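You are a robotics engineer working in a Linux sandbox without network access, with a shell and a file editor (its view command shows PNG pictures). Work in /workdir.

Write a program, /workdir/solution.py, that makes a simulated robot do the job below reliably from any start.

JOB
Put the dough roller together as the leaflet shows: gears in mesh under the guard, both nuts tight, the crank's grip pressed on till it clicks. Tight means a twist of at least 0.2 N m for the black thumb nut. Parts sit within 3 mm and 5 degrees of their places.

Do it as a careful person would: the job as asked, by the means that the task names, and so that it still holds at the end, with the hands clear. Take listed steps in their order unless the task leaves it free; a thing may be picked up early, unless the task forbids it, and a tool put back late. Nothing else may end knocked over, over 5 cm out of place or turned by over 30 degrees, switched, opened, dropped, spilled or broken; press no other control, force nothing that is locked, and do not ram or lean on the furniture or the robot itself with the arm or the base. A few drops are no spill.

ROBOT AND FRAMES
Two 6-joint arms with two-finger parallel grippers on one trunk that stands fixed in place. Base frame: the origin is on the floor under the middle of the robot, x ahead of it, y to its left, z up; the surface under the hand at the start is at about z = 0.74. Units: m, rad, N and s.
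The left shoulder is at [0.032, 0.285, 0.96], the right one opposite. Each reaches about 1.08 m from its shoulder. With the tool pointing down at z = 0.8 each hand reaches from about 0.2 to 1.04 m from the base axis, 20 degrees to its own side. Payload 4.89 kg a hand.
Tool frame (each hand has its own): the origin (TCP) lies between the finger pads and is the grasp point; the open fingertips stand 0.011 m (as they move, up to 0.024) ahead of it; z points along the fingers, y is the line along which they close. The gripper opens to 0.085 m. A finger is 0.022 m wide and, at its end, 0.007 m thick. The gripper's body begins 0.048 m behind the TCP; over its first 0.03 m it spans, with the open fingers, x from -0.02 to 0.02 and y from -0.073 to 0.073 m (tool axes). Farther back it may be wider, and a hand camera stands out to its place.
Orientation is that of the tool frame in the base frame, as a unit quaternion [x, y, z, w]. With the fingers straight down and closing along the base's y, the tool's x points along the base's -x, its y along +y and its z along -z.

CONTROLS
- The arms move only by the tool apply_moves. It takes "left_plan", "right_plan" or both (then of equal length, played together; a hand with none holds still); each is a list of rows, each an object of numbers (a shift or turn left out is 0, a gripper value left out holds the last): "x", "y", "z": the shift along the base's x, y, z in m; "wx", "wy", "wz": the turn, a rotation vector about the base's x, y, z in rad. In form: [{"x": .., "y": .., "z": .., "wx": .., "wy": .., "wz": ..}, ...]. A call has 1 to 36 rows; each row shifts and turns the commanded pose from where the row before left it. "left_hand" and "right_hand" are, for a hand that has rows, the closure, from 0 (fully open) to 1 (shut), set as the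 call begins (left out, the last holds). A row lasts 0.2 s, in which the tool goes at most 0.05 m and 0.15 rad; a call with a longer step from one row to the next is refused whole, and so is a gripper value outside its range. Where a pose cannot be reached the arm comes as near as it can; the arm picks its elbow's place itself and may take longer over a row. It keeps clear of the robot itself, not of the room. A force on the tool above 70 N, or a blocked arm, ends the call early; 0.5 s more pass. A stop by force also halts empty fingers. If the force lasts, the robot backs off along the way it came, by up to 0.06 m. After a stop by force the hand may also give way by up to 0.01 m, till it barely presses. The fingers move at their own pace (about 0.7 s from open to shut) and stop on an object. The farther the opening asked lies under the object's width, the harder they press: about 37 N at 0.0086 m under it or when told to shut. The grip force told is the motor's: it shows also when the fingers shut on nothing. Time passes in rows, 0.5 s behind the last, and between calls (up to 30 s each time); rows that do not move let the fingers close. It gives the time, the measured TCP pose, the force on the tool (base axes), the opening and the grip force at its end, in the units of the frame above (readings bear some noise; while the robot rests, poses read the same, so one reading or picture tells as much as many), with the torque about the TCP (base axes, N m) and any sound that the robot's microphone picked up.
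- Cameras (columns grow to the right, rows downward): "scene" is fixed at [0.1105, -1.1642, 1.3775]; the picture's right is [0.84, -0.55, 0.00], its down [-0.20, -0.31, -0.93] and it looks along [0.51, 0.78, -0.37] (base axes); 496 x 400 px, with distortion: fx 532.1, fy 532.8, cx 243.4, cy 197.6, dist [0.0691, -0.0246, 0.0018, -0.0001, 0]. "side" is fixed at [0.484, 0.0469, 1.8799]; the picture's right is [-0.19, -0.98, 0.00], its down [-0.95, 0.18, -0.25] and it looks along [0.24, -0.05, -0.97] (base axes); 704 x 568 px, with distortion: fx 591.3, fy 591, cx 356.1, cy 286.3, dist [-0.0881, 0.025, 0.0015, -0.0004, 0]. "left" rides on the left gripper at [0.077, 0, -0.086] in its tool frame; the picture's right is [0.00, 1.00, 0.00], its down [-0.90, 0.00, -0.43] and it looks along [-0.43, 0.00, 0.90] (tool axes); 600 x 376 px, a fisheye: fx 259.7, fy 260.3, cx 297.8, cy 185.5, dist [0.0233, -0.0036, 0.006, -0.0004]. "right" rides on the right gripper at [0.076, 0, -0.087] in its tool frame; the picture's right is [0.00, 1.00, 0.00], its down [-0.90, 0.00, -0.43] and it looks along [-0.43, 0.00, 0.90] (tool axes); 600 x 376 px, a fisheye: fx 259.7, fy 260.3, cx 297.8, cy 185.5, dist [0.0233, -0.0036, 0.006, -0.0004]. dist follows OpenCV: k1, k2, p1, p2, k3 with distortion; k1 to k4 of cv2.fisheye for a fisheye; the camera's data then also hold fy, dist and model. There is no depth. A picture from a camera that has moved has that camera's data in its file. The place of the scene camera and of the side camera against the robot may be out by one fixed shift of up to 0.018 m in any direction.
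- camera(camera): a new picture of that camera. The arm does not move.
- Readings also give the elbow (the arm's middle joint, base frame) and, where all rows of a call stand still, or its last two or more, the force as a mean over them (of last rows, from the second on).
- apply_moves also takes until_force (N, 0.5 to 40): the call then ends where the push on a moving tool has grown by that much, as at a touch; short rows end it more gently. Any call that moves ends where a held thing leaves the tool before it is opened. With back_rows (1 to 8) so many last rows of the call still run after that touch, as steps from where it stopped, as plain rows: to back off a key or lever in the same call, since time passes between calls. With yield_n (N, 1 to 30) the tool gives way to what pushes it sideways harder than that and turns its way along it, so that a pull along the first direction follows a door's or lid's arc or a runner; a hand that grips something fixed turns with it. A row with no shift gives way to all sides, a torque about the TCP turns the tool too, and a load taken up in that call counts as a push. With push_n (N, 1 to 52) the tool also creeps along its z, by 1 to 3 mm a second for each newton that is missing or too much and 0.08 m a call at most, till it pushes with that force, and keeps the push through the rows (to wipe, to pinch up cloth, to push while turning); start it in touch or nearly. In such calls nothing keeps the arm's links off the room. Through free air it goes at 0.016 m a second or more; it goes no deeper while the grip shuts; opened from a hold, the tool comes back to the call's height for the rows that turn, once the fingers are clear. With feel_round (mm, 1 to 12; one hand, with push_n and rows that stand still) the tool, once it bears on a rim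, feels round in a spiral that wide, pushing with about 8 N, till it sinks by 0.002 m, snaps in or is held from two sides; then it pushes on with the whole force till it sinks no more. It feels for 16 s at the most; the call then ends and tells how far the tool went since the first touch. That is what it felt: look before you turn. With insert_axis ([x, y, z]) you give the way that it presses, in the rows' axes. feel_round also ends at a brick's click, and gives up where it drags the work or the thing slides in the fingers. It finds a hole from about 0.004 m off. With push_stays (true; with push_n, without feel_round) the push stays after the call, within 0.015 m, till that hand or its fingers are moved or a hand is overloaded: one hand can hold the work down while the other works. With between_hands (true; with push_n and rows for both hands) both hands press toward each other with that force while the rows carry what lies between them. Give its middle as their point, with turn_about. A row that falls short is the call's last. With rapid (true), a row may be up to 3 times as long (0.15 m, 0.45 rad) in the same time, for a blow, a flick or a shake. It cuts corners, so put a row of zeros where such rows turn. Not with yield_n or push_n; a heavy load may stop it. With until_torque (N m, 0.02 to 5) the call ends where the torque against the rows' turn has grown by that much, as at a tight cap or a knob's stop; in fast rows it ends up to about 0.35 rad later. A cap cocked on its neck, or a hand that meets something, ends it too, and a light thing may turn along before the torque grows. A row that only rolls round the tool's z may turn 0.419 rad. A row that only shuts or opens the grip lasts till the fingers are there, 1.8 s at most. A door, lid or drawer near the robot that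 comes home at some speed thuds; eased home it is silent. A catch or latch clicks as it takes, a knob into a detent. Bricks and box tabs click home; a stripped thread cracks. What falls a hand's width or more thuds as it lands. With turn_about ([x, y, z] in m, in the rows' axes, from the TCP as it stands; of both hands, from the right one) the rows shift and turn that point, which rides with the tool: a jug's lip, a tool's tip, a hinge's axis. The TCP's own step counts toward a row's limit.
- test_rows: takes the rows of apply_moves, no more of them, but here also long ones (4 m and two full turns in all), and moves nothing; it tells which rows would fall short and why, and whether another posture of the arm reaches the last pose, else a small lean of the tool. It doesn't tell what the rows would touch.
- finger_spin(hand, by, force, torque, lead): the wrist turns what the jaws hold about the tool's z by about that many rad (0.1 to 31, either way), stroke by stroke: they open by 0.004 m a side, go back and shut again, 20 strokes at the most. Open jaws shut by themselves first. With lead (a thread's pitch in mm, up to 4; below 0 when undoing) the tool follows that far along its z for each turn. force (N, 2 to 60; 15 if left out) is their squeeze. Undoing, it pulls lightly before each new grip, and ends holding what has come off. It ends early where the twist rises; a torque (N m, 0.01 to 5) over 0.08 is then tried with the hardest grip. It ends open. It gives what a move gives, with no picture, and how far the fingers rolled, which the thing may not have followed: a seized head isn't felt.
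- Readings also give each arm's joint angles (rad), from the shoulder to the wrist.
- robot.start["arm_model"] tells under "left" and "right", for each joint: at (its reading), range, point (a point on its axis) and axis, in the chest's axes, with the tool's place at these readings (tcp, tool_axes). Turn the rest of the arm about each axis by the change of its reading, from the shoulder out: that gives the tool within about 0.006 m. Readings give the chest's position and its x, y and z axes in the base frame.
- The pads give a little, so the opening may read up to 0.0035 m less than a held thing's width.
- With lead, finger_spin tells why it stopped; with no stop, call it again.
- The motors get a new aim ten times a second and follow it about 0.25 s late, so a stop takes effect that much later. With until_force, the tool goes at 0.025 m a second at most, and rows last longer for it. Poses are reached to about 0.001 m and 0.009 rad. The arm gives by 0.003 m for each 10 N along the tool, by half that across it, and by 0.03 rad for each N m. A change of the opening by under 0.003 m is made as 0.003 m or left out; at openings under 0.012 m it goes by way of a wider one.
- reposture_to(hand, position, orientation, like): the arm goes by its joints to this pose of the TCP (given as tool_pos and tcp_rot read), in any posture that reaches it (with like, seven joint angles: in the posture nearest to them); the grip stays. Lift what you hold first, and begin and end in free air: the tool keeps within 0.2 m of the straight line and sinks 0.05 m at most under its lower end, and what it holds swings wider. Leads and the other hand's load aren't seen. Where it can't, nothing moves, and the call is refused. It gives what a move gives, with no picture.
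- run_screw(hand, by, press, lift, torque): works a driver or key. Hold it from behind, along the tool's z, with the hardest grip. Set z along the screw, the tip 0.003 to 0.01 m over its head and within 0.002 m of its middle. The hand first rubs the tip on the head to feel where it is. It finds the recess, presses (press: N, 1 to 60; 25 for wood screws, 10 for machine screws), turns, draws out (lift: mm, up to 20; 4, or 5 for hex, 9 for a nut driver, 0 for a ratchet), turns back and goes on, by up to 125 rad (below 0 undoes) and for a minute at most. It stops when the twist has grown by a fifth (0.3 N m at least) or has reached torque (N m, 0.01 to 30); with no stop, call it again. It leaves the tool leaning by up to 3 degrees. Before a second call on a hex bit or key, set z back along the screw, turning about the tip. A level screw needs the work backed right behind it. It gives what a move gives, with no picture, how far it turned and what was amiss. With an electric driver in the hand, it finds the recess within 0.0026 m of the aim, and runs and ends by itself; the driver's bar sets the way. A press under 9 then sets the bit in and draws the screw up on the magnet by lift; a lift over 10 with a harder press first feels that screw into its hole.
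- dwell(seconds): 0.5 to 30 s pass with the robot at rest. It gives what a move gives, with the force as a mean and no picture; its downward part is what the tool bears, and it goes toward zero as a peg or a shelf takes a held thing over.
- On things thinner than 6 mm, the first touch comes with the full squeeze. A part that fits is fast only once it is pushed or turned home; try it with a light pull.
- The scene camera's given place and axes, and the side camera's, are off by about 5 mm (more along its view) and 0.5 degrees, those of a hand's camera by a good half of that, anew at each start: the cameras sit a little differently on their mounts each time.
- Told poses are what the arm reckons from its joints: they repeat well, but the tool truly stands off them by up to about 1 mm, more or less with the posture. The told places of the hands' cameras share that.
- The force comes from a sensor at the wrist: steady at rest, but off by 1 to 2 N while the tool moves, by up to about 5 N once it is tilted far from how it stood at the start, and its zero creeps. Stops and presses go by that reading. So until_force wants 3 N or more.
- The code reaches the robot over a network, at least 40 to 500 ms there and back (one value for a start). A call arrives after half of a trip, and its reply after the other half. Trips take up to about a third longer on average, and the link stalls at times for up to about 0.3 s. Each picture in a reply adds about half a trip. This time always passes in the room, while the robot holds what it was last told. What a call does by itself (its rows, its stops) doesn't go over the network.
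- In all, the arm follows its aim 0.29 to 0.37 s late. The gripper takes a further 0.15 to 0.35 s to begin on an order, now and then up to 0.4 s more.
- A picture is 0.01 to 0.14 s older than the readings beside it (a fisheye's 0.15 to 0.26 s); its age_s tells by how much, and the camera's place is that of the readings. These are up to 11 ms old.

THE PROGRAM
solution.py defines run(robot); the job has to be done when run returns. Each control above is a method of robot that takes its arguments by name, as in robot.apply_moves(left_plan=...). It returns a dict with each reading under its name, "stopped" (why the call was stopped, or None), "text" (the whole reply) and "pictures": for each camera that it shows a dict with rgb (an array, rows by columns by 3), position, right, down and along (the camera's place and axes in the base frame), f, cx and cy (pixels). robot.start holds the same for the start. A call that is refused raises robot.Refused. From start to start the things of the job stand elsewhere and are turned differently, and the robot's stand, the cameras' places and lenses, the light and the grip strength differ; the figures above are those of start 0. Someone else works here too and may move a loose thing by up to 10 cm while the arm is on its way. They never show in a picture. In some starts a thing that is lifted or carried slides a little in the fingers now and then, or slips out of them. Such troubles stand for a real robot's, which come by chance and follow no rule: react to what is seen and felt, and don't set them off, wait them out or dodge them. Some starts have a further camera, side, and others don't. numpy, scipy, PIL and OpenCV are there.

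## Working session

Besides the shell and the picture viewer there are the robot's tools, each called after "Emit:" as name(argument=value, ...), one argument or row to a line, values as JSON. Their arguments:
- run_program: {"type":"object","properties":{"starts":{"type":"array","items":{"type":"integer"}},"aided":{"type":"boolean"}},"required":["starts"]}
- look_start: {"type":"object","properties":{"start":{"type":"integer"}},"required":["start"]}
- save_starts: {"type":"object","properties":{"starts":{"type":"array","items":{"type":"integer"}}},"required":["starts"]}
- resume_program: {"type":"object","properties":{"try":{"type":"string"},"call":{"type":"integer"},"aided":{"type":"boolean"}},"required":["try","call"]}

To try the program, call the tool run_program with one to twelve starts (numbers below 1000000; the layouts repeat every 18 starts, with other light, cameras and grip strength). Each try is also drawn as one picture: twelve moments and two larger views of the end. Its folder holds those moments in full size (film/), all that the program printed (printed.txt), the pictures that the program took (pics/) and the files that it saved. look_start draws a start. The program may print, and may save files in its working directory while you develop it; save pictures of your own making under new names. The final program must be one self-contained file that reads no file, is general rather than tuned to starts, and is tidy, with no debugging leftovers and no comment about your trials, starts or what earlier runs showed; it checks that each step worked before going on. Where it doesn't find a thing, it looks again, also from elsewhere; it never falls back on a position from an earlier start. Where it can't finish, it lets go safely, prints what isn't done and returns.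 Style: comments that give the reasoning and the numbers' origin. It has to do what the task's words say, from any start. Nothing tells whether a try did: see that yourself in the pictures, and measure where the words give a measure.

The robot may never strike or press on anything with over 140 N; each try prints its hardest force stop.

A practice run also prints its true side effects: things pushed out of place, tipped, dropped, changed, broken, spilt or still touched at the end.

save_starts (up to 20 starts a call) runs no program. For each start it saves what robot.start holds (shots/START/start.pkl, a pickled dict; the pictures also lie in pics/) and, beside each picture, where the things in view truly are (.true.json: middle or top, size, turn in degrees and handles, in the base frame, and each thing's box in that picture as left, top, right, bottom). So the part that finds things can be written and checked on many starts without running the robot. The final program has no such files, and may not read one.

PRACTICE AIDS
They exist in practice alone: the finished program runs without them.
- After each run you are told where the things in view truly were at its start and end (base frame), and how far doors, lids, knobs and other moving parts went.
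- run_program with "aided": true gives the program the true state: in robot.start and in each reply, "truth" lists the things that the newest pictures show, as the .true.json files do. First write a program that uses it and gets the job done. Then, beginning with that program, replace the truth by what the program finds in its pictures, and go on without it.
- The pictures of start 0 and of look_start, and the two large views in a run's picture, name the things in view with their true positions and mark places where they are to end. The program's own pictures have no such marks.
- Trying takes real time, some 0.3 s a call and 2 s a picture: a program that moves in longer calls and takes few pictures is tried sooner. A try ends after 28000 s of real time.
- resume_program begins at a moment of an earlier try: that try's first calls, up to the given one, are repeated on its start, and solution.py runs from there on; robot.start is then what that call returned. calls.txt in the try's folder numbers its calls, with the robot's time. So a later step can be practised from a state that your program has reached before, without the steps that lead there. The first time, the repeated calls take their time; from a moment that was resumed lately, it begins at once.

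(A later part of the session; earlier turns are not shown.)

```bash
cd /workdir && cat src/m_eyes* src/n_hands*
```

```text
# ---------------------------------------------------------------------------------------------
# Looking
# ---------------------------------------------------------------------------------------------

class Eyes:
    """Finds the things, and measures them from close by."""

    # Each hand's looks over its own half of the table: x, |y|, and the tool's lean and roll.
    SURVEY = ((0.42, 0.42, 0, 0), (0.62, 0.46, 0, -70), (0.78, 0.38, 15, -130),
              (0.78, 0.1, 15, 140), (0.62, 0.12, 0, 60), (0.42, 0.1, 0, 0))
    # At this height the fingers pass well over the leaflet.
    SURVEY_HEIGHT = 1.12
    # Shares of a kind's clarity: above SURE it is the real thing, below DOUBTFUL it is not,
    # and from close by LIKELY is enough.
    SURE, LIKELY, DOUBTFUL = 0.75, 0.6, 0.4

    def __init__(self, arms, world, mover):
        self.arms, self.world, self.mover, self.kinds = arms, world, mover, world.kinds

    def _survey(self, attempt):
        views = []
        for hand, (x, y, lean, roll) in itertools.product(HANDS, self.SURVEY):
            tool = shift(x, -y, self.SURVEY_HEIGHT) @ turn(EY, -lean) @ turn(EZ, -roll - 70 * attempt) @ DOWN
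            with contextlib.suppress(Setback):
                self.mover.go(hand, MIRROR[hand] @ tool @ MIRROR[hand])
                views.append(self.mover.look(hand))
        return views

    def _beside_frame(self, attempt):
        """Steep views of the table on both sides of the frame, each time from somewhat elsewhere."""
        views = []
        for side, (x, y) in itertools.product((1, -1), ((-0.12, 0.18), (-0.1, 0.42), (0.14, 0.42), (0.14, 0.18))):
            target = self.world.frame.pose[:3, 3] + (x, side * (y + 0.08 * (attempt % 2)), 0)
            with contextlib.suppress(Setback):
                views.append(self.mover.look_at(target, 0.38, (70 - 10 * attempt, 85), unlike=views[-1:],
                                                through=self.world.things))
        return views

    def views_of(self, thing, count, distance, elevations, hands=HANDS, unlike=()):
        """Views of a thing by one hand, each from another side."""
        views = []
        through = [thing] + self.world.fitted * (thing is self.world.frame)
        for _ in range(count):
            views.append(self.mover.look_at(thing.middle, distance, elevations, hands, [*unlike, *views], through))
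            hands = (views[0].name,)
        return views

    def get_bearings(self):
        """Finds frame and leaflet, and calibrates the cameras on the frame. Returns the views."""
        world, unseen = self.world, self.world.unseen
        for attempt in range(3):
            world.things, world.unseen = [], unseen
            self.arms.mounts.update({hand: np.eye(4) for hand in HANDS})
            views = self._survey(attempt)
            for kind in (self.kinds.frame, self.kinds.leaflet):
                found = world.search(kind, Overhead(views, FLOOR, *world.AREA), [kind.first_rest], 4)
                world.things += [thing for thing in found[:1] if thing.quality > self.DOUBTFUL * kind.clarity]
            # A leaflet that three surveys do not show is not in the arms' way.
            if world.all(self.kinds.frame) and (world.all(self.kinds.leaflet) or attempt == 2):
                frame, world.unseen = world.frame, []
                close = [view for hand in HANDS[::-1] for view in self.views_of(frame, 6, 0.33, (40, 60, 80), (hand,))]
                frame.pose = calibrate(frame.kind.shape, frame.pose, close, world.items(frame), self.arms.mounts)
                qualities = [judge(frame.kind, frame.pose, [view], world.items(frame))[0] for view in close]
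                if np.percentile(qualities, 20) > self.LIKELY * frame.kind.clarity:
                    return views + close
        raise Setback("the frame is nowhere to be seen")

    def take_stock(self, views):
        """Finds all loose parts, and the boards that some of them lie on."""
        world, kinds = self.world, self.kinds
        for attempt in range(4):
            views = views[-24:] + (self._survey(attempt) if attempt == 2 else []) + self._beside_frame(attempt)
            overhead = Overhead(views, FLOOR, *world.AREA)
            for kind, count in kinds.stock:
                # Only the tall guard topples by itself; for the others that is a late resort.
                rests = [kind.first_rest] + (kind.rests if kind is kinds.guard or attempt > 1 else [])
                for thing in world.search(kind, overhead, rests, count + 3) if len(world.all(kind)) < count else ():
                    if len(world.all(kind)) < count and thing.quality > self.DOUBTFUL * kind.clarity:
                        world.things.append(thing)
                        if thing.quality < self.SURE * kind.clarity and not self._confirm(thing, rests):
                            world.things.remove(thing)
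            missing = [kind.name for kind, count in kinds.stock if len(world.all(kind)) < count]
            if not missing:
                self._tell_rollers(views)
                self._find_boards(overhead)
                world.mark_bounds()
                return
        raise Setback("not found: " + ", ".join(missing))

    def _tell_rollers(self, views):
        """The drive roller is the one that shows more of a hexagon beyond its shaft."""
        def lead(thing):
            others = self.world.items(thing)
            best = best_views(thing.kind, thing.pose, views, others, 8)
            return np.subtract(*(judge(kind, thing.pose, best, others)[1] for kind in (self.kinds.drive, self.kinds.top)))
        max(self.world.all(self.kinds.top), key=lead).kind = self.kinds.drive

    def _find_boards(self, overhead):
        """The boards are mostly hidden, so the parts on them hint at where they are."""
        world, kinds = self.world, self.kinds
        drive, top, plate = (levelled(world.all(kind)[0].pose) for kind in (kinds.drive, kinds.top, kinds.plate))
        hints = {kinds.rack: [T @ shift(y=y) for T in (drive, top) for y in (-0.036, 0.036)],
                 kinds.board: [plate @ S @ shift(0.045) for S in kinds.plate.turns]}
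        for kind, poses in hints.items():
            poses = [pose(T[:3, :3], (*T[:2, 3], FLOOR)) for T in poses]
            world.things += world.search(kind, overhead, [kind.first_rest], 2, hints=poses)[:1]

    def _close_views(self, thing):
        return self.views_of(thing, 2, 0.25 + 0.6 * thing.kind.shape.radius, (50, 70))

    def _confirm(self, thing, rests):
        try:
            return self.measure(thing, self._close_views(thing), 8, rests)
        except Setback:
            return False

    def measure(self, thing, views, off, rests=()):
        """Fits a thing that lies on the table, within off (mm); tells whether the views bear it out."""
        kind = thing.kind
        others = self.world.items(thing)
        T, quality = refine(kind, thing.pose, views, others, off, rests, 4 if thing.fallen else 0.15)
        if quality > self.LIKELY * kind.clarity:
            self.world.move(thing, T)
        return quality > self.LIKELY * kind.clarity

    def _gone(self, thing, views):
        """Whether a thing is missing from its place, as far as the views show that place well."""
        kind, others = thing.kind, self.world.items(thing)
        points = apply(thing.pose, some(kind.patches[0][1], 20))
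        views = [view for view in views if view.worth > 0.7 and view.pixels_per_metre(thing.middle) > 600
                 and view.free(points, others).mean() > 0.7]
        return bool(views) and refine(kind, thing.pose, views, others, 3)[1] < self.DOUBTFUL * kind.clarity

    def inspect(self, thing):
        """Measures a thing from close by, and finds whatever has been moved in its neighbourhood."""
        views = self._close_views(thing)
        if not self.measure(thing, views, 8, [thing.kind.first_rest, *thing.kind.rests]):
            views = self.find_again(thing)
        if thing.kind in (self.kinds.drive, self.kinds.top):
            rolls = np.arange(0, 360 / len(thing.kind.turns), 7.5)
            thing.pose = fit_roll(thing.kind, thing.pose, views, self.world.items(thing), rolls)
        for other in [self.world.frame, *self.world.loose]:
            if other is not thing and self._gone(other, views):
                with contextlib.suppress(Setback):
                    self.find_again(other)

    def find_again(self, thing):
        """Looks for a thing round its last place, then everywhere. Returns close views of it."""
        world, kind, last = self.world, thing.kind, thing.pose
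        without = [thing] + world.fitted * (thing is world.frame)
        rests, views = [kind.first_rest, *kind.rests], []
        for attempt in range(4):
            if attempt < 2:
                area = thing.middle[:2] - 0.3, thing.middle[:2] + 0.3
                with contextlib.suppress(Setback):
                    views += self.views_of(thing, 3, 0.36, (60, 75, 88), unlike=views)
            else:
                area, views = world.AREA, self._survey(attempt) + self._beside_frame(attempt - 2)
            overhead = Overhead(views, FLOOR, *area)
            for found in world.search(kind, overhead, rests, 6, without, askew=4 if thing.fallen else 0.15)[:2]:
                if found.quality > self.DOUBTFUL * kind.clarity:
                    world.move(thing, found.pose)
                    with contextlib.suppress(Setback):
                        close = self._close_views(thing)
                        if self.measure(thing, close, 8, rests):
                            return close
                    world.move(thing, last)
        raise Setback(f"the {kind.name} is nowhere to be seen")

    def hexagon_roll(self):
        """How far (degrees) the drive roller is turned from having a flat of its hexagon on top."""
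        world, shape, views = self.world, Shape([hexagon()], step=1), []
        drive = world.all(self.kinds.drive)[0]
        for _ in range(3):
            target = apply(world.frame.pose @ DRIVE_SEAT, shape.middle + (-0.008, 0, 0))
            views.append(self.mover.look_at(target, 0.19, (30, 45, 60), unlike=views, through=[drive]))
        others, seat = world.items(drive), world.frame.pose @ DRIVE_SEAT
        # Each view has its own small error of place, so only the turns are pooled.
        rolls, supports = np.arange(-30, 30, 1.5), 0
        for view in views:
            poses = [fit(shape, seat @ turn(EX, roll), [view], others, (1, 1, 1, 0.01, 0.3, 0.3), (1.5, 1, 0.7),
                         seat[:3, :3]) for roll in rolls]
            supports += np.array([edge_support(shape, T, view, others).mean() for T in poses])
        return rolls[ndimage.gaussian_filter1d(supports, 2, mode="wrap").argmax()]

    def locate_frame(self, view):
        """Corrects the frame's pose to what this camera sees from this posture."""
        frame = self.world.frame
        others = self.world.items(frame)
        if len(view.visible_edges(frame.kind.shape, frame.pose, others)[0]) < 60:
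            return
        T = fit(frame.kind.shape, frame.pose, [view], others, (1.5, 1.5, 0.1, 0.02, 0.02, 0.3), (3, 2, 1, 0.7))
        if judge(frame.kind, T, [view], others)[0] < self.DOUBTFUL * frame.kind.clarity:
            raise Setback("the frame is not where it was")
        self.world.move(frame, T)

    def locate_held(self, hand, view):
        """Corrects the pose of the held part in the hand: it may have slid or swung between the pads."""
        thing, in_hand = self.mover.loads[hand]
        kind, others = thing.kind, self.world.items(thing)
        pads = apply(inverse(in_hand), EZ * (finger_lead(view.opening) - 0.01))

        def fitted(start, give, reaches):
            T = fit(kind.shape, start, [view], others, give, reaches, view.tool[:3, :3], pads)
            return (*judge(kind, T, [view], others), T)

        quality, weight, T = fitted(view.tool @ in_hand, (2, 0.5, 0.7, 1, 2, 1), (3, 2, 1, 0.7))
        about = shift(*apply(in_hand, pads))
        slid = max((fitted(view.tool @ about @ at(x, 0, z) @ turn(EY, swing) @ inverse(about) @ in_hand,
                           (3, 0.5, 3, 1, 6, 1), (4, 3, 2, 1, 0.7))
                    for x, z, swing in itertools.product((-6, 0, 6), (0, 5, 10), (-10, 0, 10))), key=lambda found: found[1])
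        # With more freedom a fit is always a little better; that alone does not show a slide.
        if slid[1] > weight + 3 + 0.15 * abs(weight):
            L('  SLID', round(weight, 1), round(slid[1], 1))  #DBG
            quality, weight, T = slid
        if quality < self.DOUBTFUL * kind.clarity:
            raise Setback(f"the {kind.name} does not sit in the hand as it should")
        thing.pose = T
        self.mover.loads[hand] = thing, inverse(view.tool) @ T

    def crank_roll(self, crank, view):
        """How far (degrees) the crank, which sits on its hexagon, is turned from hanging straight down."""
        frame, others = self.world.frame.pose, self.world.items(crank)

        def roll_at(T):
            return np.degrees(twist_between(crank_seat(0), inverse(frame) @ T)[3])

        rivals = [fit(crank.kind.shape, frame @ crank_seat(roll_at(crank.pose) + by), [view], others,
                      (0.5, 0.3, 0.3, 4, 0.2, 0.2), (3, 2, 1, 0.7), frame[:3, :3], (0, 0, 0)) for by in range(-9, 10, 3)]
        return roll_at(max(rivals, key=lambda T: judge(crank.kind, T, [view], others)[1]))

    def view_of_fitted(self, thing, unlike):
        """A close view of the uppermost piece of a fitted part, from another side than the views in unlike."""
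        corners = apply(thing.pose, thing.kind.shape.corners)
        target = np.r_[thing.middle[:2], corners[:, 2].max()]
        return self.mover.look_at(target, 0.24, (35, 55, 75), unlike=unlike, through=[thing])

    def locate_fitted(self, thing, view, seats):
        """Fits a part on the frame, starting from each of the seats; notes the best pose and returns its quality."""
        frame, others = self.world.frame.pose, self.world.items(thing)
        rivals = [fit(thing.kind.shape, frame @ seat, [view], others, (1, 1, 1, 3, 1, 1), (3, 2, 1, 0.7), frame[:3, :3])
                  for seat in seats]
        qualities, weights = np.array([judge(thing.kind, T, [view], others) for T in rivals]).T
        # The first seat is the expected one: another has to be clearly better.
        best = (weights - 3 * (np.arange(len(seats)) > 0)).argmax()
        self.world.move(thing, rivals[best])
        return qualities[best]


# ---------------------------------------------------------------------------------------------
# Taking parts and setting them down
# ---------------------------------------------------------------------------------------------

class Handler:
    """Takes parts, sets them down on free spots, and turns them over there where that is needed."""

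    # The lightest touch that the wrist's sensor tells from its own error in motion.
    TOUCH = 5.0

    def __init__(self, arms, world, mover, eyes):
        self.arms, self.world, self.mover, self.eyes = arms, world, mover, eyes
        # For each hand, the number of the grasp that it last took.
        self.grasps = {}
        # For each hand, the stop at which it last took something.
        self.origins = {}

    def guarded(self, hand, goal, step=0.005, force=TOUCH + 2):
        """A straight move that expects to meet nothing."""
        stopped = self.arms.slide(hand, goal, step, until_force=force)
        if stopped:
            raise Setback(stopped)

    def free_stops(self, thing, rests, keep_out=()):
        """Stops for a thing on the few best free spots of the table, turned every way."""
        world, kind = self.world, thing.kind
        items = world.items(thing)
        x, y = np.meshgrid(*(np.arange(low, high, 0.02) for low, high in zip(*world.AREA)))
        spots = np.c_[x.ravel(), y.ravel(), np.full(x.size, FLOOR)]
        spots = spots[world.inland(spots) > 0.6 * kind.shape.radius]
        room = np.min([shape.distance(apply(inverse(T), spots + height * EZ))
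                       for shape, T in [*items, *keep_out] for height in (0.004, 0.025)], 0)
        room -= np.linalg.norm(np.ptp(apply(rests[0], kind.shape.corners), axis=0)[:2]) / 2
        # Good spots leave room for a leaning hand, and lie where both arms reach with ease.
        tools = moved(np.tile(DOWN, (len(spots), 1, 1)), spots + 0.05 * EZ)
        reach = sum(np.minimum(strain(joints_for(hand, tools)), 1.5) for hand in HANDS)
        costs = np.where(room > 0.012, reach - 40 * np.minimum(room, 0.09)
                         + 3 * np.linalg.norm(spots[:, :2] - (0.55, 0), axis=1), np.inf)
        stops = []
        for _ in range(4):
            spot = spots[costs.argmin()]
            if np.isfinite(costs.min()):
                for rest in rests:
                    poses = []
                    for T in (shift(*spot) @ S @ rest for S in spun(EZ, 12)):
                        poses += [] if any(kind.alike(T, other) for other in poses) else [T]
                    stops += [Stop(kind, T, items) for T in poses]
            costs[np.linalg.norm(spots - spot, axis=1) < 0.12] = np.inf
        return stops

    def plan(self, thing, start, goals):
        """The first carry of the best chain from start to one of the goals, or None."""
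        cost, chain = plan_carries(start, goals)
        if cost > 1.5 * REGRASP_COST:
            cost, chain = plan_carries(start, goals, self.free_stops(thing, thing.kind.rests))
        return chain[0] if chain else None

    def grab(self, hand, thing, grasp, width, play, alone=True):
        """Closes the hand on a thing, after a last look at it from just before."""
        arms, back = self.arms, shift(z=-Stop.RUN_IN)
        if alone:
            self.mover.park(OTHER[hand])
        arms.open_to(hand, min(width + 2 * play, FULL_OPENING))
        self.mover.go(hand, thing.pose @ grasp @ back, alone)
        view = self.mover.look(hand)
        if thing is self.world.frame or thing.seat is not None:
            self.eyes.locate_frame(view)
        elif not self.eyes.measure(thing, [view], 3):
            raise Setback(f"the {thing.kind.name} is not where it was")
        tool = thing.pose @ grasp
        try:
            self.guarded(hand, tool @ back)
            self.guarded(hand, tool)
            arms.open_to(hand, 0)
            # The pads give, so the opening may read up to 3.5 mm under the width.
            if not -4.5 * MM < arms.opening(hand) - width < 2 * MM:
                raise Setback(f"the hand has not got the {thing.kind.name}")
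        except Setback:
            self.withdraw(hand, width + 2 * play)
            raise

    def withdraw(self, hand, opening):
        """Opens the hand and draws it back along its fingers."""
        self.mover.loads[hand] = None
        self.arms.open_to(hand, min(opening, FULL_OPENING))
        self.arms.slide(hand, self.arms.aim[hand] @ shift(z=-Stop.RUN_IN), 0.012)

    def take(self, thing, start, h, j):
        hand, kind = HANDS[h], thing.kind
        thing.pose, play = start.choice(h, j)
        self.grab(hand, thing, kind.grasps[j], kind.widths[j], play)
        # The fingers centre and square the part; along their pads it stays as far off as the arm was.
        x, _, z = (inverse(thing.pose @ kind.grasps[j]) @ self.arms.tool(hand))[:3, 3]
        self.mover.loads[hand] = thing, shift(-x, 0, -z) @ inverse(kind.grasps[j])
        self.grasps[hand], self.origins[hand] = j, start
        thing.fallen, tool = False, self.arms.aim[hand]
        for by in start.way[::-1]:
            # The heaviest part weighs 5 N, and that counts as a push.
            self.guarded(hand, moved(tool, by), force=20)

    def release(self, hand, play):
        thing, in_hand = self.mover.loads[hand]
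        thing.pose = self.arms.tool(hand) @ in_hand
        self.withdraw(hand, thing.kind.widths[self.grasps[hand]] + 2 * play)

    def set_down(self, hand, stop):
        thing, in_hand = self.mover.loads[hand]
        T, play = stop.choice(HANDS.index(hand), self.grasps[hand])
        self.mover.go(hand, moved(T, stop.way[0]) @ inverse(in_hand))
        with contextlib.suppress(Setback):
            self.eyes.locate_held(hand, self.mover.look(hand))
        tool = T @ inverse(self.mover.loads[hand][1])
        self.guarded(hand, moved(tool, stop.way[0]))
        self.arms.slide(hand, moved(tool, -0.004 * EZ), 0.0025, until_force=self.TOUCH)
        if not self.holds(hand):
            raise Setback(f"the {thing.kind.name} has slipped")
        self.release(hand, play)
        thing.pose = T

    def set_aside(self, thing, keep_out):
        """Puts a part that is in the way on a free spot."""
        self.eyes.inspect(thing)
        start = Stop(thing.kind, thing.pose, self.world.items(thing))
        _, chain = plan_carries(start, self.free_stops(thing, thing.kind.rests, keep_out) or [start])
        if not chain or chain[0][1] is start:
            raise Setback(f"the {thing.kind.name} cannot be put out of the way")
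        _, stop, h, j = chain[0]
        self.take(thing, start, h, j)
        self.set_down(HANDS[h], stop)
        self.eyes.inspect(thing)

    def holds(self, hand):
        thing, _ = self.mover.loads[hand]
        slipped = "left the tool" in str(self.arms.reading["stopped"])
        return not slipped and self.arms.opening(hand) > thing.kind.widths[self.grasps[hand]] - 4.5 * MM

    def empty_hands(self):
        """After a setback: notes what has fallen, and sets down what is still held."""
        for hand in HANDS:
            if self.mover.loads[hand] and self.holds(hand):
                thing, h, j = self.mover.loads[hand][0], HANDS.index(hand), self.grasps[hand]
                stops = sorted(self.free_stops(thing, thing.kind.rests), key=lambda stop: stop.best[h, j])
                for stop in [self.origins[hand], *stops]:
                    while np.isfinite(stop.best[h, j]) and not stop.settled(h, j):
                        pass
                    if np.isfinite(stop.best[h, j]):
                        with contextlib.suppress(Setback):
                            self.set_down(hand, stop)
                        break
            if self.mover.loads[hand] and not self.holds(hand):
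                thing, in_hand = self.mover.loads[hand]
                x, y, _ = apply(self.arms.tool(hand) @ in_hand, thing.kind.shape.middle)
                thing.pose, thing.fallen = shift(x, y, FLOOR) @ thing.kind.rests[0], True
                self.mover.loads[hand] = None
            if self.mover.loads[hand]:
                raise Setback(f"the {self.mover.loads[hand][0].kind.name} cannot be set down")
```

```bash
cd /workdir && cat src/o_places* src/p_site*
```

```text
# ---------------------------------------------------------------------------------------------
# The leaflet's steps
# ---------------------------------------------------------------------------------------------

def at(x, y, z):
    return shift(x * MM, y * MM, z * MM)


def offset(x=0.0, y=0.0, z=0.0, roll=0.0):
    """A twist in the frame's axes from a shift (mm) and a roll (degrees) about the rollers' direction."""
    return np.array([x * MM, y * MM, z * MM, np.radians(roll), 0, 0])


# What to try where a part is blocked. The chamfers catch about 1 mm, and the socket about 3 degrees.
BESIDE = [offset(0.9 * x, 0.9 * y) for x, y in ((1, 0), (-1, 0), (0, 1), (0, -1), (2, 0), (-2, 0), (0, 2), (0, -2))]
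BESIDE_END_ON = [offset(0, twist[1] / MM, twist[0] / MM) for twist in BESIDE]
ROLLED = [offset(roll=3.5 * k * s) for k in range(1, 9) for s in (1, -1)]


class Place:
    """Where a part goes and how it gets there, in the frame's axes."""

    def __init__(self, name, kind, seat, way, watch=(0, 0, 0), tries=BESIDE, rest=0):
        """way holds the shifts (mm) from the seat at which the part is lined up by sight; the last is
        some 4 mm short of its first touch. watch is the side from which the camera sees the fit best.
        rest is how much of the way (mm) may be left when a light push no longer moves the part."""
        self.name, self.kind, self.seat, self.watch = name, kind, seat, np.array(watch)
        self.way, self.tries, self.rest = np.array(way) * MM, [offset(), offset(), *tries], rest * MM
        self.out = unit(self.way[-1])
        self.thing = None

    @property
    def filled(self):
        return self.thing is not None and self.thing.seat is not None

    def engaged(self, frame):
        """Whether the part is somewhere on the last stretch of its way in."""
        if self.thing is None:
            return False
        off = self.offset(frame)
        return np.linalg.norm(np.cross(off, self.out)) < 0.008 and abs(off @ self.out) < self.way[-1] @ self.out

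    def offset(self, frame):
        """The shift of the part's middle from where it belongs."""
        return apply(inverse(frame), self.thing.middle) - apply(self.seat, self.kind.shape.middle)

    def liking(self, frame, tools):
        return 0.5 * (1 - tools[..., :3, 0] @ frame[:3, :3] @ self.watch)

    def stop(self, frame, items):
        return Stop(self.kind, frame @ self.seat, items, self.way @ frame[:3, :3].T,
                    functools.partial(self.liking, frame))


class NutPlace(Place):
    def liking(self, frame, tools):
        """The wrist spins a nut about the tool's own axis, so that has to be the stud's."""
        return np.where(tools[..., 2, 2] < -0.999, 0.0, np.inf)


DRIVE_SEAT = at(0, 0, DRIVE_AXIS)
GRIP_ON_CRANK = at(CRANK_THROW, 0, CRANK_THICKNESS)
# Half of the 30 degrees from tooth to tooth: a gap of the top gear faces a tooth of the lower one.
HALF_PITCH = 15


def crank_seat(roll):
    """The crank on its hexagon, with its socket toward the frame, turned so far from hanging straight down."""
    return DRIVE_SEAT @ turn(EX, roll) @ at(HUB_FACE, 0, 0) @ pose(axes_from(-EX, -EY))


def leaflet_places(kinds):
    """The leaflet's steps 2 to 11 in their order. The ways follow from the measured sizes."""
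    def above(*heights):
        return [(0, 0, height) for height in heights]

    ends = ((1, "at the gears' end"), (-1, "at the crank's end"))
    return [
        Place("drive roller", kinds.drive, DRIVE_SEAT, above(115, 17), watch=EX),
        *(Place(f"bronze block {end}", kinds.bronze, at(s * POST_X, 0, BRONZE_FOOT), above(95, 65.5))
          for s, end in ends),
        Place("top roller", kinds.top, at(0, 0, TOP_AXIS) @ turn(EX, HALF_PITCH), above(80, 28), watch=EX,
              tries=ROLLED[4:6] + BESIDE),
        *(Place(f"keeper {end}", kinds.keeper, at(s * POST_X, 0, KEEPER_FOOT), above(60, 29.5)) for s, end in ends),
        # The guard comes in sideways over its socket, round the gears.
        Place("guard", kinds.guard, at(107.5, 0, BASE_TOP), [(40, 0, 26), (0, 0, 19)], watch=EX),
        # Straight over its place, the plate would hide the whole frame from the camera.
        Place("top plate", kinds.plate, at(0, 0, PLATE_FOOT), [(0, 60, 50), (0, 0, 24)]),
        # A nut that has found its stud sinks 3 mm over it before the thread begins.
        *(NutPlace(f"thumb nut {end}", kinds.nut, at(s * POST_X, -s * STUD_Y, NUT_FOOT), above(42, 16), rest=8)
          for s, end in ends),
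        *(Place("dough table", kinds.table, at(0, s * 60, BASE_TOP), [(0, s * 25, 40), (0, 0, 19)], watch=s * EY)
          for s in (1, -1)),
        Place("crank", kinds.crank, crank_seat(0), [(-50, 0, 0), (-24, 0, 0)],
              tries=ROLLED[:4] + BESIDE_END_ON[:4] + ROLLED[4:]),
        Place("crank's grip", kinds.grip, crank_seat(0) @ GRIP_ON_CRANK, [(-55, 0, 0), (-35, 0, 0)],
              tries=BESIDE_END_ON, rest=15),
    ]


class Touch:
    """Poses from which the shut fingertips can push on something, in the form of a kind's grasps."""

    # They stand this far (mm) short of the touch.
    SHORT = 5

    def __init__(self, tips):
        self.grasps, self.turns = np.array(tips) @ shift(z=-finger_lead(0)), np.eye(4)[None]
        self.widths = self.grasp_costs = np.zeros(len(tips))


# On the grip's end, with the fingers' leading edge (11 mm from their middle) just under its axis.
PUSH = Touch([turn(EX, side) @ at(-Touch.SHORT, 0, -3) @ turn(EY, -lean) @ at(-11, 0, 0) @ DOWN @ turn(EZ, roll)
              for side in range(-45, 46, 15) for lean in range(0, 61, 10) for roll in (0, 180)])


def pressing_stop(frame, grip, items):
    return Stop(PUSH, pose(frame[:3, :3], apply(grip, GRIP_LENGTH * MM * EZ)), items, [-0.012 * frame[:3, 0]])


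# ---------------------------------------------------------------------------------------------
# A good site for the frame
# ---------------------------------------------------------------------------------------------

class Siting:
    """The nuts need an upright tool and the crank a leaning one from beyond the frame's end. Where
    the arms cannot do that as the frame stands, they first lift it to a site where they can."""

    # Costs, in the units of a grasp's awkwardness: of moving the frame, and of clearing a part away.
    MOVE_COST, CLEARING_COST = 6.0, 4.0
    # The frame is lifted as little as will do: off the table, over the boards, or over the small parts.
    LIFTS = 0.01, 0.04, 0.062
    # Tool poses (x and z in mm, lean in degrees) that stand for the work on nuts, guard, crank and grip.
    KEY_POSES = (-82, 200, 0), (107, 190, 0), (-115, 105, 45), (-150, 45, 25)

    def __init__(self, handler, places):
        self.handler, self.places = handler, places
        self.arms, self.world, self.mover, self.eyes = handler.arms, handler.world, handler.mover, handler.eyes

    def _gaps(self, sites, thing, above=0.0):
        """For each site, the level gap from the frame's base to those parts of a thing that are so high."""
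        points = apply(thing.pose, some(np.r_[thing.kind.shape.edges[:, :3], thing.kind.shape.corners], 200))
        points = points[points[:, 2] > FLOOR + above, :2].astype(np.float32)
        middle, half = self.world.frame.kind.shape.boxes[0]
        centres, axes = (sites[:, :2, :3] @ middle + sites[:, :2, 3]).astype(np.float32), sites[:, :2, :2]
        beyond = np.abs((points - centres[:, None]) @ axes.astype(np.float32)) - half[:2].astype(np.float32)
        return np.linalg.norm(np.maximum(beyond, 0), axis=-1).min(1, initial=1.0)

    def _candidates(self):
        """Sites that lie on the table and off all fixtures, with the likeliest first."""
        world, frame = self.world, self.world.frame
        steps = np.arange(-0.3, 0.301, 0.02)
        x, y, yaw = (a.ravel() for a in np.meshgrid(steps, steps, np.arange(-110, 111, 10)))
        sites = np.tile(frame.pose, (len(x), 1, 1))
        sites[:, :3, :3] = Rotation.from_rotvec(np.radians(yaw)[:, None] * EZ).as_matrix() @ frame.pose[:3, :3]
        sites[:, :2, 3] += np.c_[x, y]
        costs = 4 * np.hypot(x, y) + np.abs(yaw) / 60
        corners = frame.kind.shape.solids[0].corners
        keep = world.inland(placed(sites, np.c_[corners[:16], np.zeros(16)])).min(1) > 0
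        for thing in world.things:
            if thing is not frame:
                sites, costs = sites[keep], costs[keep]
                gaps = self._gaps(sites, thing)
                movable = thing in world.loose and thing.kind not in (world.kinds.drive, world.kinds.top, world.kinds.plate)
                keep = movable | (gaps > 0.015)
                costs += self.CLEARING_COST * (gaps < 0.02)
        sites, costs = sites[keep], costs[keep]
        for x, z, lean in self.KEY_POSES:
            tools = sites[:, None] @ (at(x, 0, z) @ turn(EY, 180 - lean) @ np.array(spun(EZ, 2)))
            better, worse = np.sort([strain(joints_for(hand, tools)).min(1) for hand in HANDS], 0)
            costs += 3 * better + np.minimum(worse, 1.5)
        order = np.argsort(costs)
        return sites[order[np.isfinite(costs[order])]]

    def _work_cost(self, site, starts):
        """The cost of all steps with the frame at a site; infinite if one of them cannot be done."""
        items = self.world.items(self.world.frame, *self.world.loose) + [(self.world.frame.kind.shape, site)]
        seated = [(place.kind.shape, site @ place.seat) for place in self.places]
        total = pressing_stop(site, seated[-1][1], items + seated).cheapest()[0]
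        # The last steps are the likeliest to be out of reach.
        for k, place in list(enumerate(self.places))[::-1]:
            stop = place.stop(site, items + seated[:k])
            cost = stop.cheapest()[0]
            if not np.isfinite(total + cost):
                return np.inf
            direct = np.mean([min(plan_carries(start, [stop])[0], cost + REGRASP_COST)
                              for start in starts if start.kind is place.kind])
            total += (cost + direct) / 2
        return total

    def _path(self, site, lift):
        here = self.world.frame.pose
        return [here, moved(here, lift * EZ), *line_between(moved(here, lift * EZ), moved(site, lift * EZ), 0.012, 0.06)]

    def _holds(self, path):
        """The best grasps of the two free prongs with which both arms can follow the path, or None."""
        frame = self.world.frame
        kind, poses = frame.kind, some(np.array(path), 8)
        tools = poses[:, None] @ kind.grasps
        joints = {hand: joints_for(hand, tools) for hand in HANDS}
        left, right = (strain(joints[hand]).max(0) + 3 * (1 + tools[0, :, 2, 2]) for hand in HANDS)
        costs = np.where(np.outer(kind.grasps[:, 0, 3], kind.grasps[:, 0, 3]) < 0, left[:, None] + right, np.inf)
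        obstacles = Obstacles(FLOOR, self.world.items(frame))
        for pair in zip(*np.unravel_index(np.argsort(costs, axis=None), costs.shape)):
            if not np.isfinite(costs[pair]):
                break
            arms = [stout_spheres(hand, joints[hand][:, j]) for hand, j in zip(HANDS, pair)]
            if sphere_gap(*arms) > Obstacles.ARM_GAP and min(map(obstacles.clearance, arms)) > 0.015:
                return pair
        return None

    def _route(self, site):
        """The cheapest way to a site: its cost, its poses, and the parts to be cleared away first."""
        world, routes = self.world, []
        for lift in self.LIFTS:
            path = np.array(self._path(site, lift))
            hit = [thing for thing in world.things if thing is not world.frame and (
                self._gaps(path[2:], thing, lift - 0.008).min() < min(0.012, self._gaps(path[:1], thing)[0] - MM)
                or self._gaps(site[None], thing)[0] < (0.02 if thing in world.loose else 0.01))]
            if all(thing in world.loose for thing in hit):
                routes.append((self.CLEARING_COST * len(hit) + 40 * lift + 0.05 * len(path), list(path), hit))
        return min(routes, key=lambda route: route[0], default=(np.inf, None, None))

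    def choose(self):
        """The best site, or None if the frame is best left where it is."""
        starts = [Stop(thing.kind, thing.pose, self.world.items(thing)) for thing in self.world.loose]
        best, lowest = None, self._work_cost(self.world.frame.pose, starts)
        tried, weighed = [], 0
        for site in self._candidates():
            if weighed == 8 or len(tried) == 150:
                break
            if not any(distance < 0.035 and angle < 15 for distance, angle in (gap_between(site, T) for T in tried)):
                tried.append(site)
                cost, path, _ = self._route(site)
                if np.isfinite(cost) and self._holds(path):
                    cost += self.MOVE_COST + self._work_cost(site, starts)
                    weighed += np.isfinite(cost)
                    if cost < lowest:
                        best, lowest = site, cost
        if not np.isfinite(lowest):
            raise Setback("there is no site for the frame at which all steps are in reach")
        return best

    def arrange(self):
        site, frame = self.choose(), self.world.frame
        if site is None:
            return
        self.eyes.inspect(frame)
        for _ in range(len(self.world.loose)):
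            cost, path, hit = self._route(site)
            if not np.isfinite(cost):
                break
            if not hit:
                return self._carry(path, site)
            self.handler.set_aside(hit[0], [(frame.kind.shape, levelled(pose(T[:3, :3], (*T[:2, 3], FLOOR))))
                                            for T in path[1::3] + [site]])
        raise Setback("the way for the frame is not free")

    def _carry(self, path, site):
        """Lifts the frame by its two free prongs, one in each hand, and sets it down at the site."""
        arms, frame, pair = self.arms, self.world.frame, self._holds(path)
        if not pair:
            raise Setback("the hands cannot carry the frame")
        width, play, holding = frame.kind.widths[0], Stop.PLAYS[0], []
        try:
            for hand, j in zip(HANDS, pair):
                self.handler.grab(hand, frame, frame.kind.grasps[j], width, play, alone=not holding)
                holding.append(hand)
            grasps = {hand: inverse(path[0]) @ arms.aim[hand] for hand in HANDS}
            # The arms give under the weight by some millimetres, so the first of the lift is slow.
            poses = line_between(path[0], path[1], 0.005) + path[2:]
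            arms.follow({hand: [T @ grasps[hand] for T in poses] for hand in HANDS})
            # Whether or not it got there, it is lowered until the table bears it.
            height = max((arms.aim[hand] @ inverse(grasps[hand]))[2, 3] for hand in HANDS) - FLOOR
            arms.follow({hand: [moved(arms.aim[hand], -down * EZ) for down in np.linspace(0, height, 16)[1:]]
                         for hand in HANDS}, until_force=25)
            reached = levelled(arms.aim["left"] @ inverse(grasps["left"]))
            self.world.move(frame, pose(reached[:3, :3], (*reached[:2, 3], FLOOR)))
        finally:
            for hand in holding:
                arms.open_to(hand, width + 2 * play)
            for hand in holding:
                self.handler.withdraw(hand, width + 2 * play)
        for hand in HANDS[::-1]:
            self.mover.park(hand)
        self.eyes.inspect(frame)
        distance, angle = gap_between(frame.pose, site)
        if distance > 0.012 or angle > 6:
            raise Setback("the frame did not get to its site")
```

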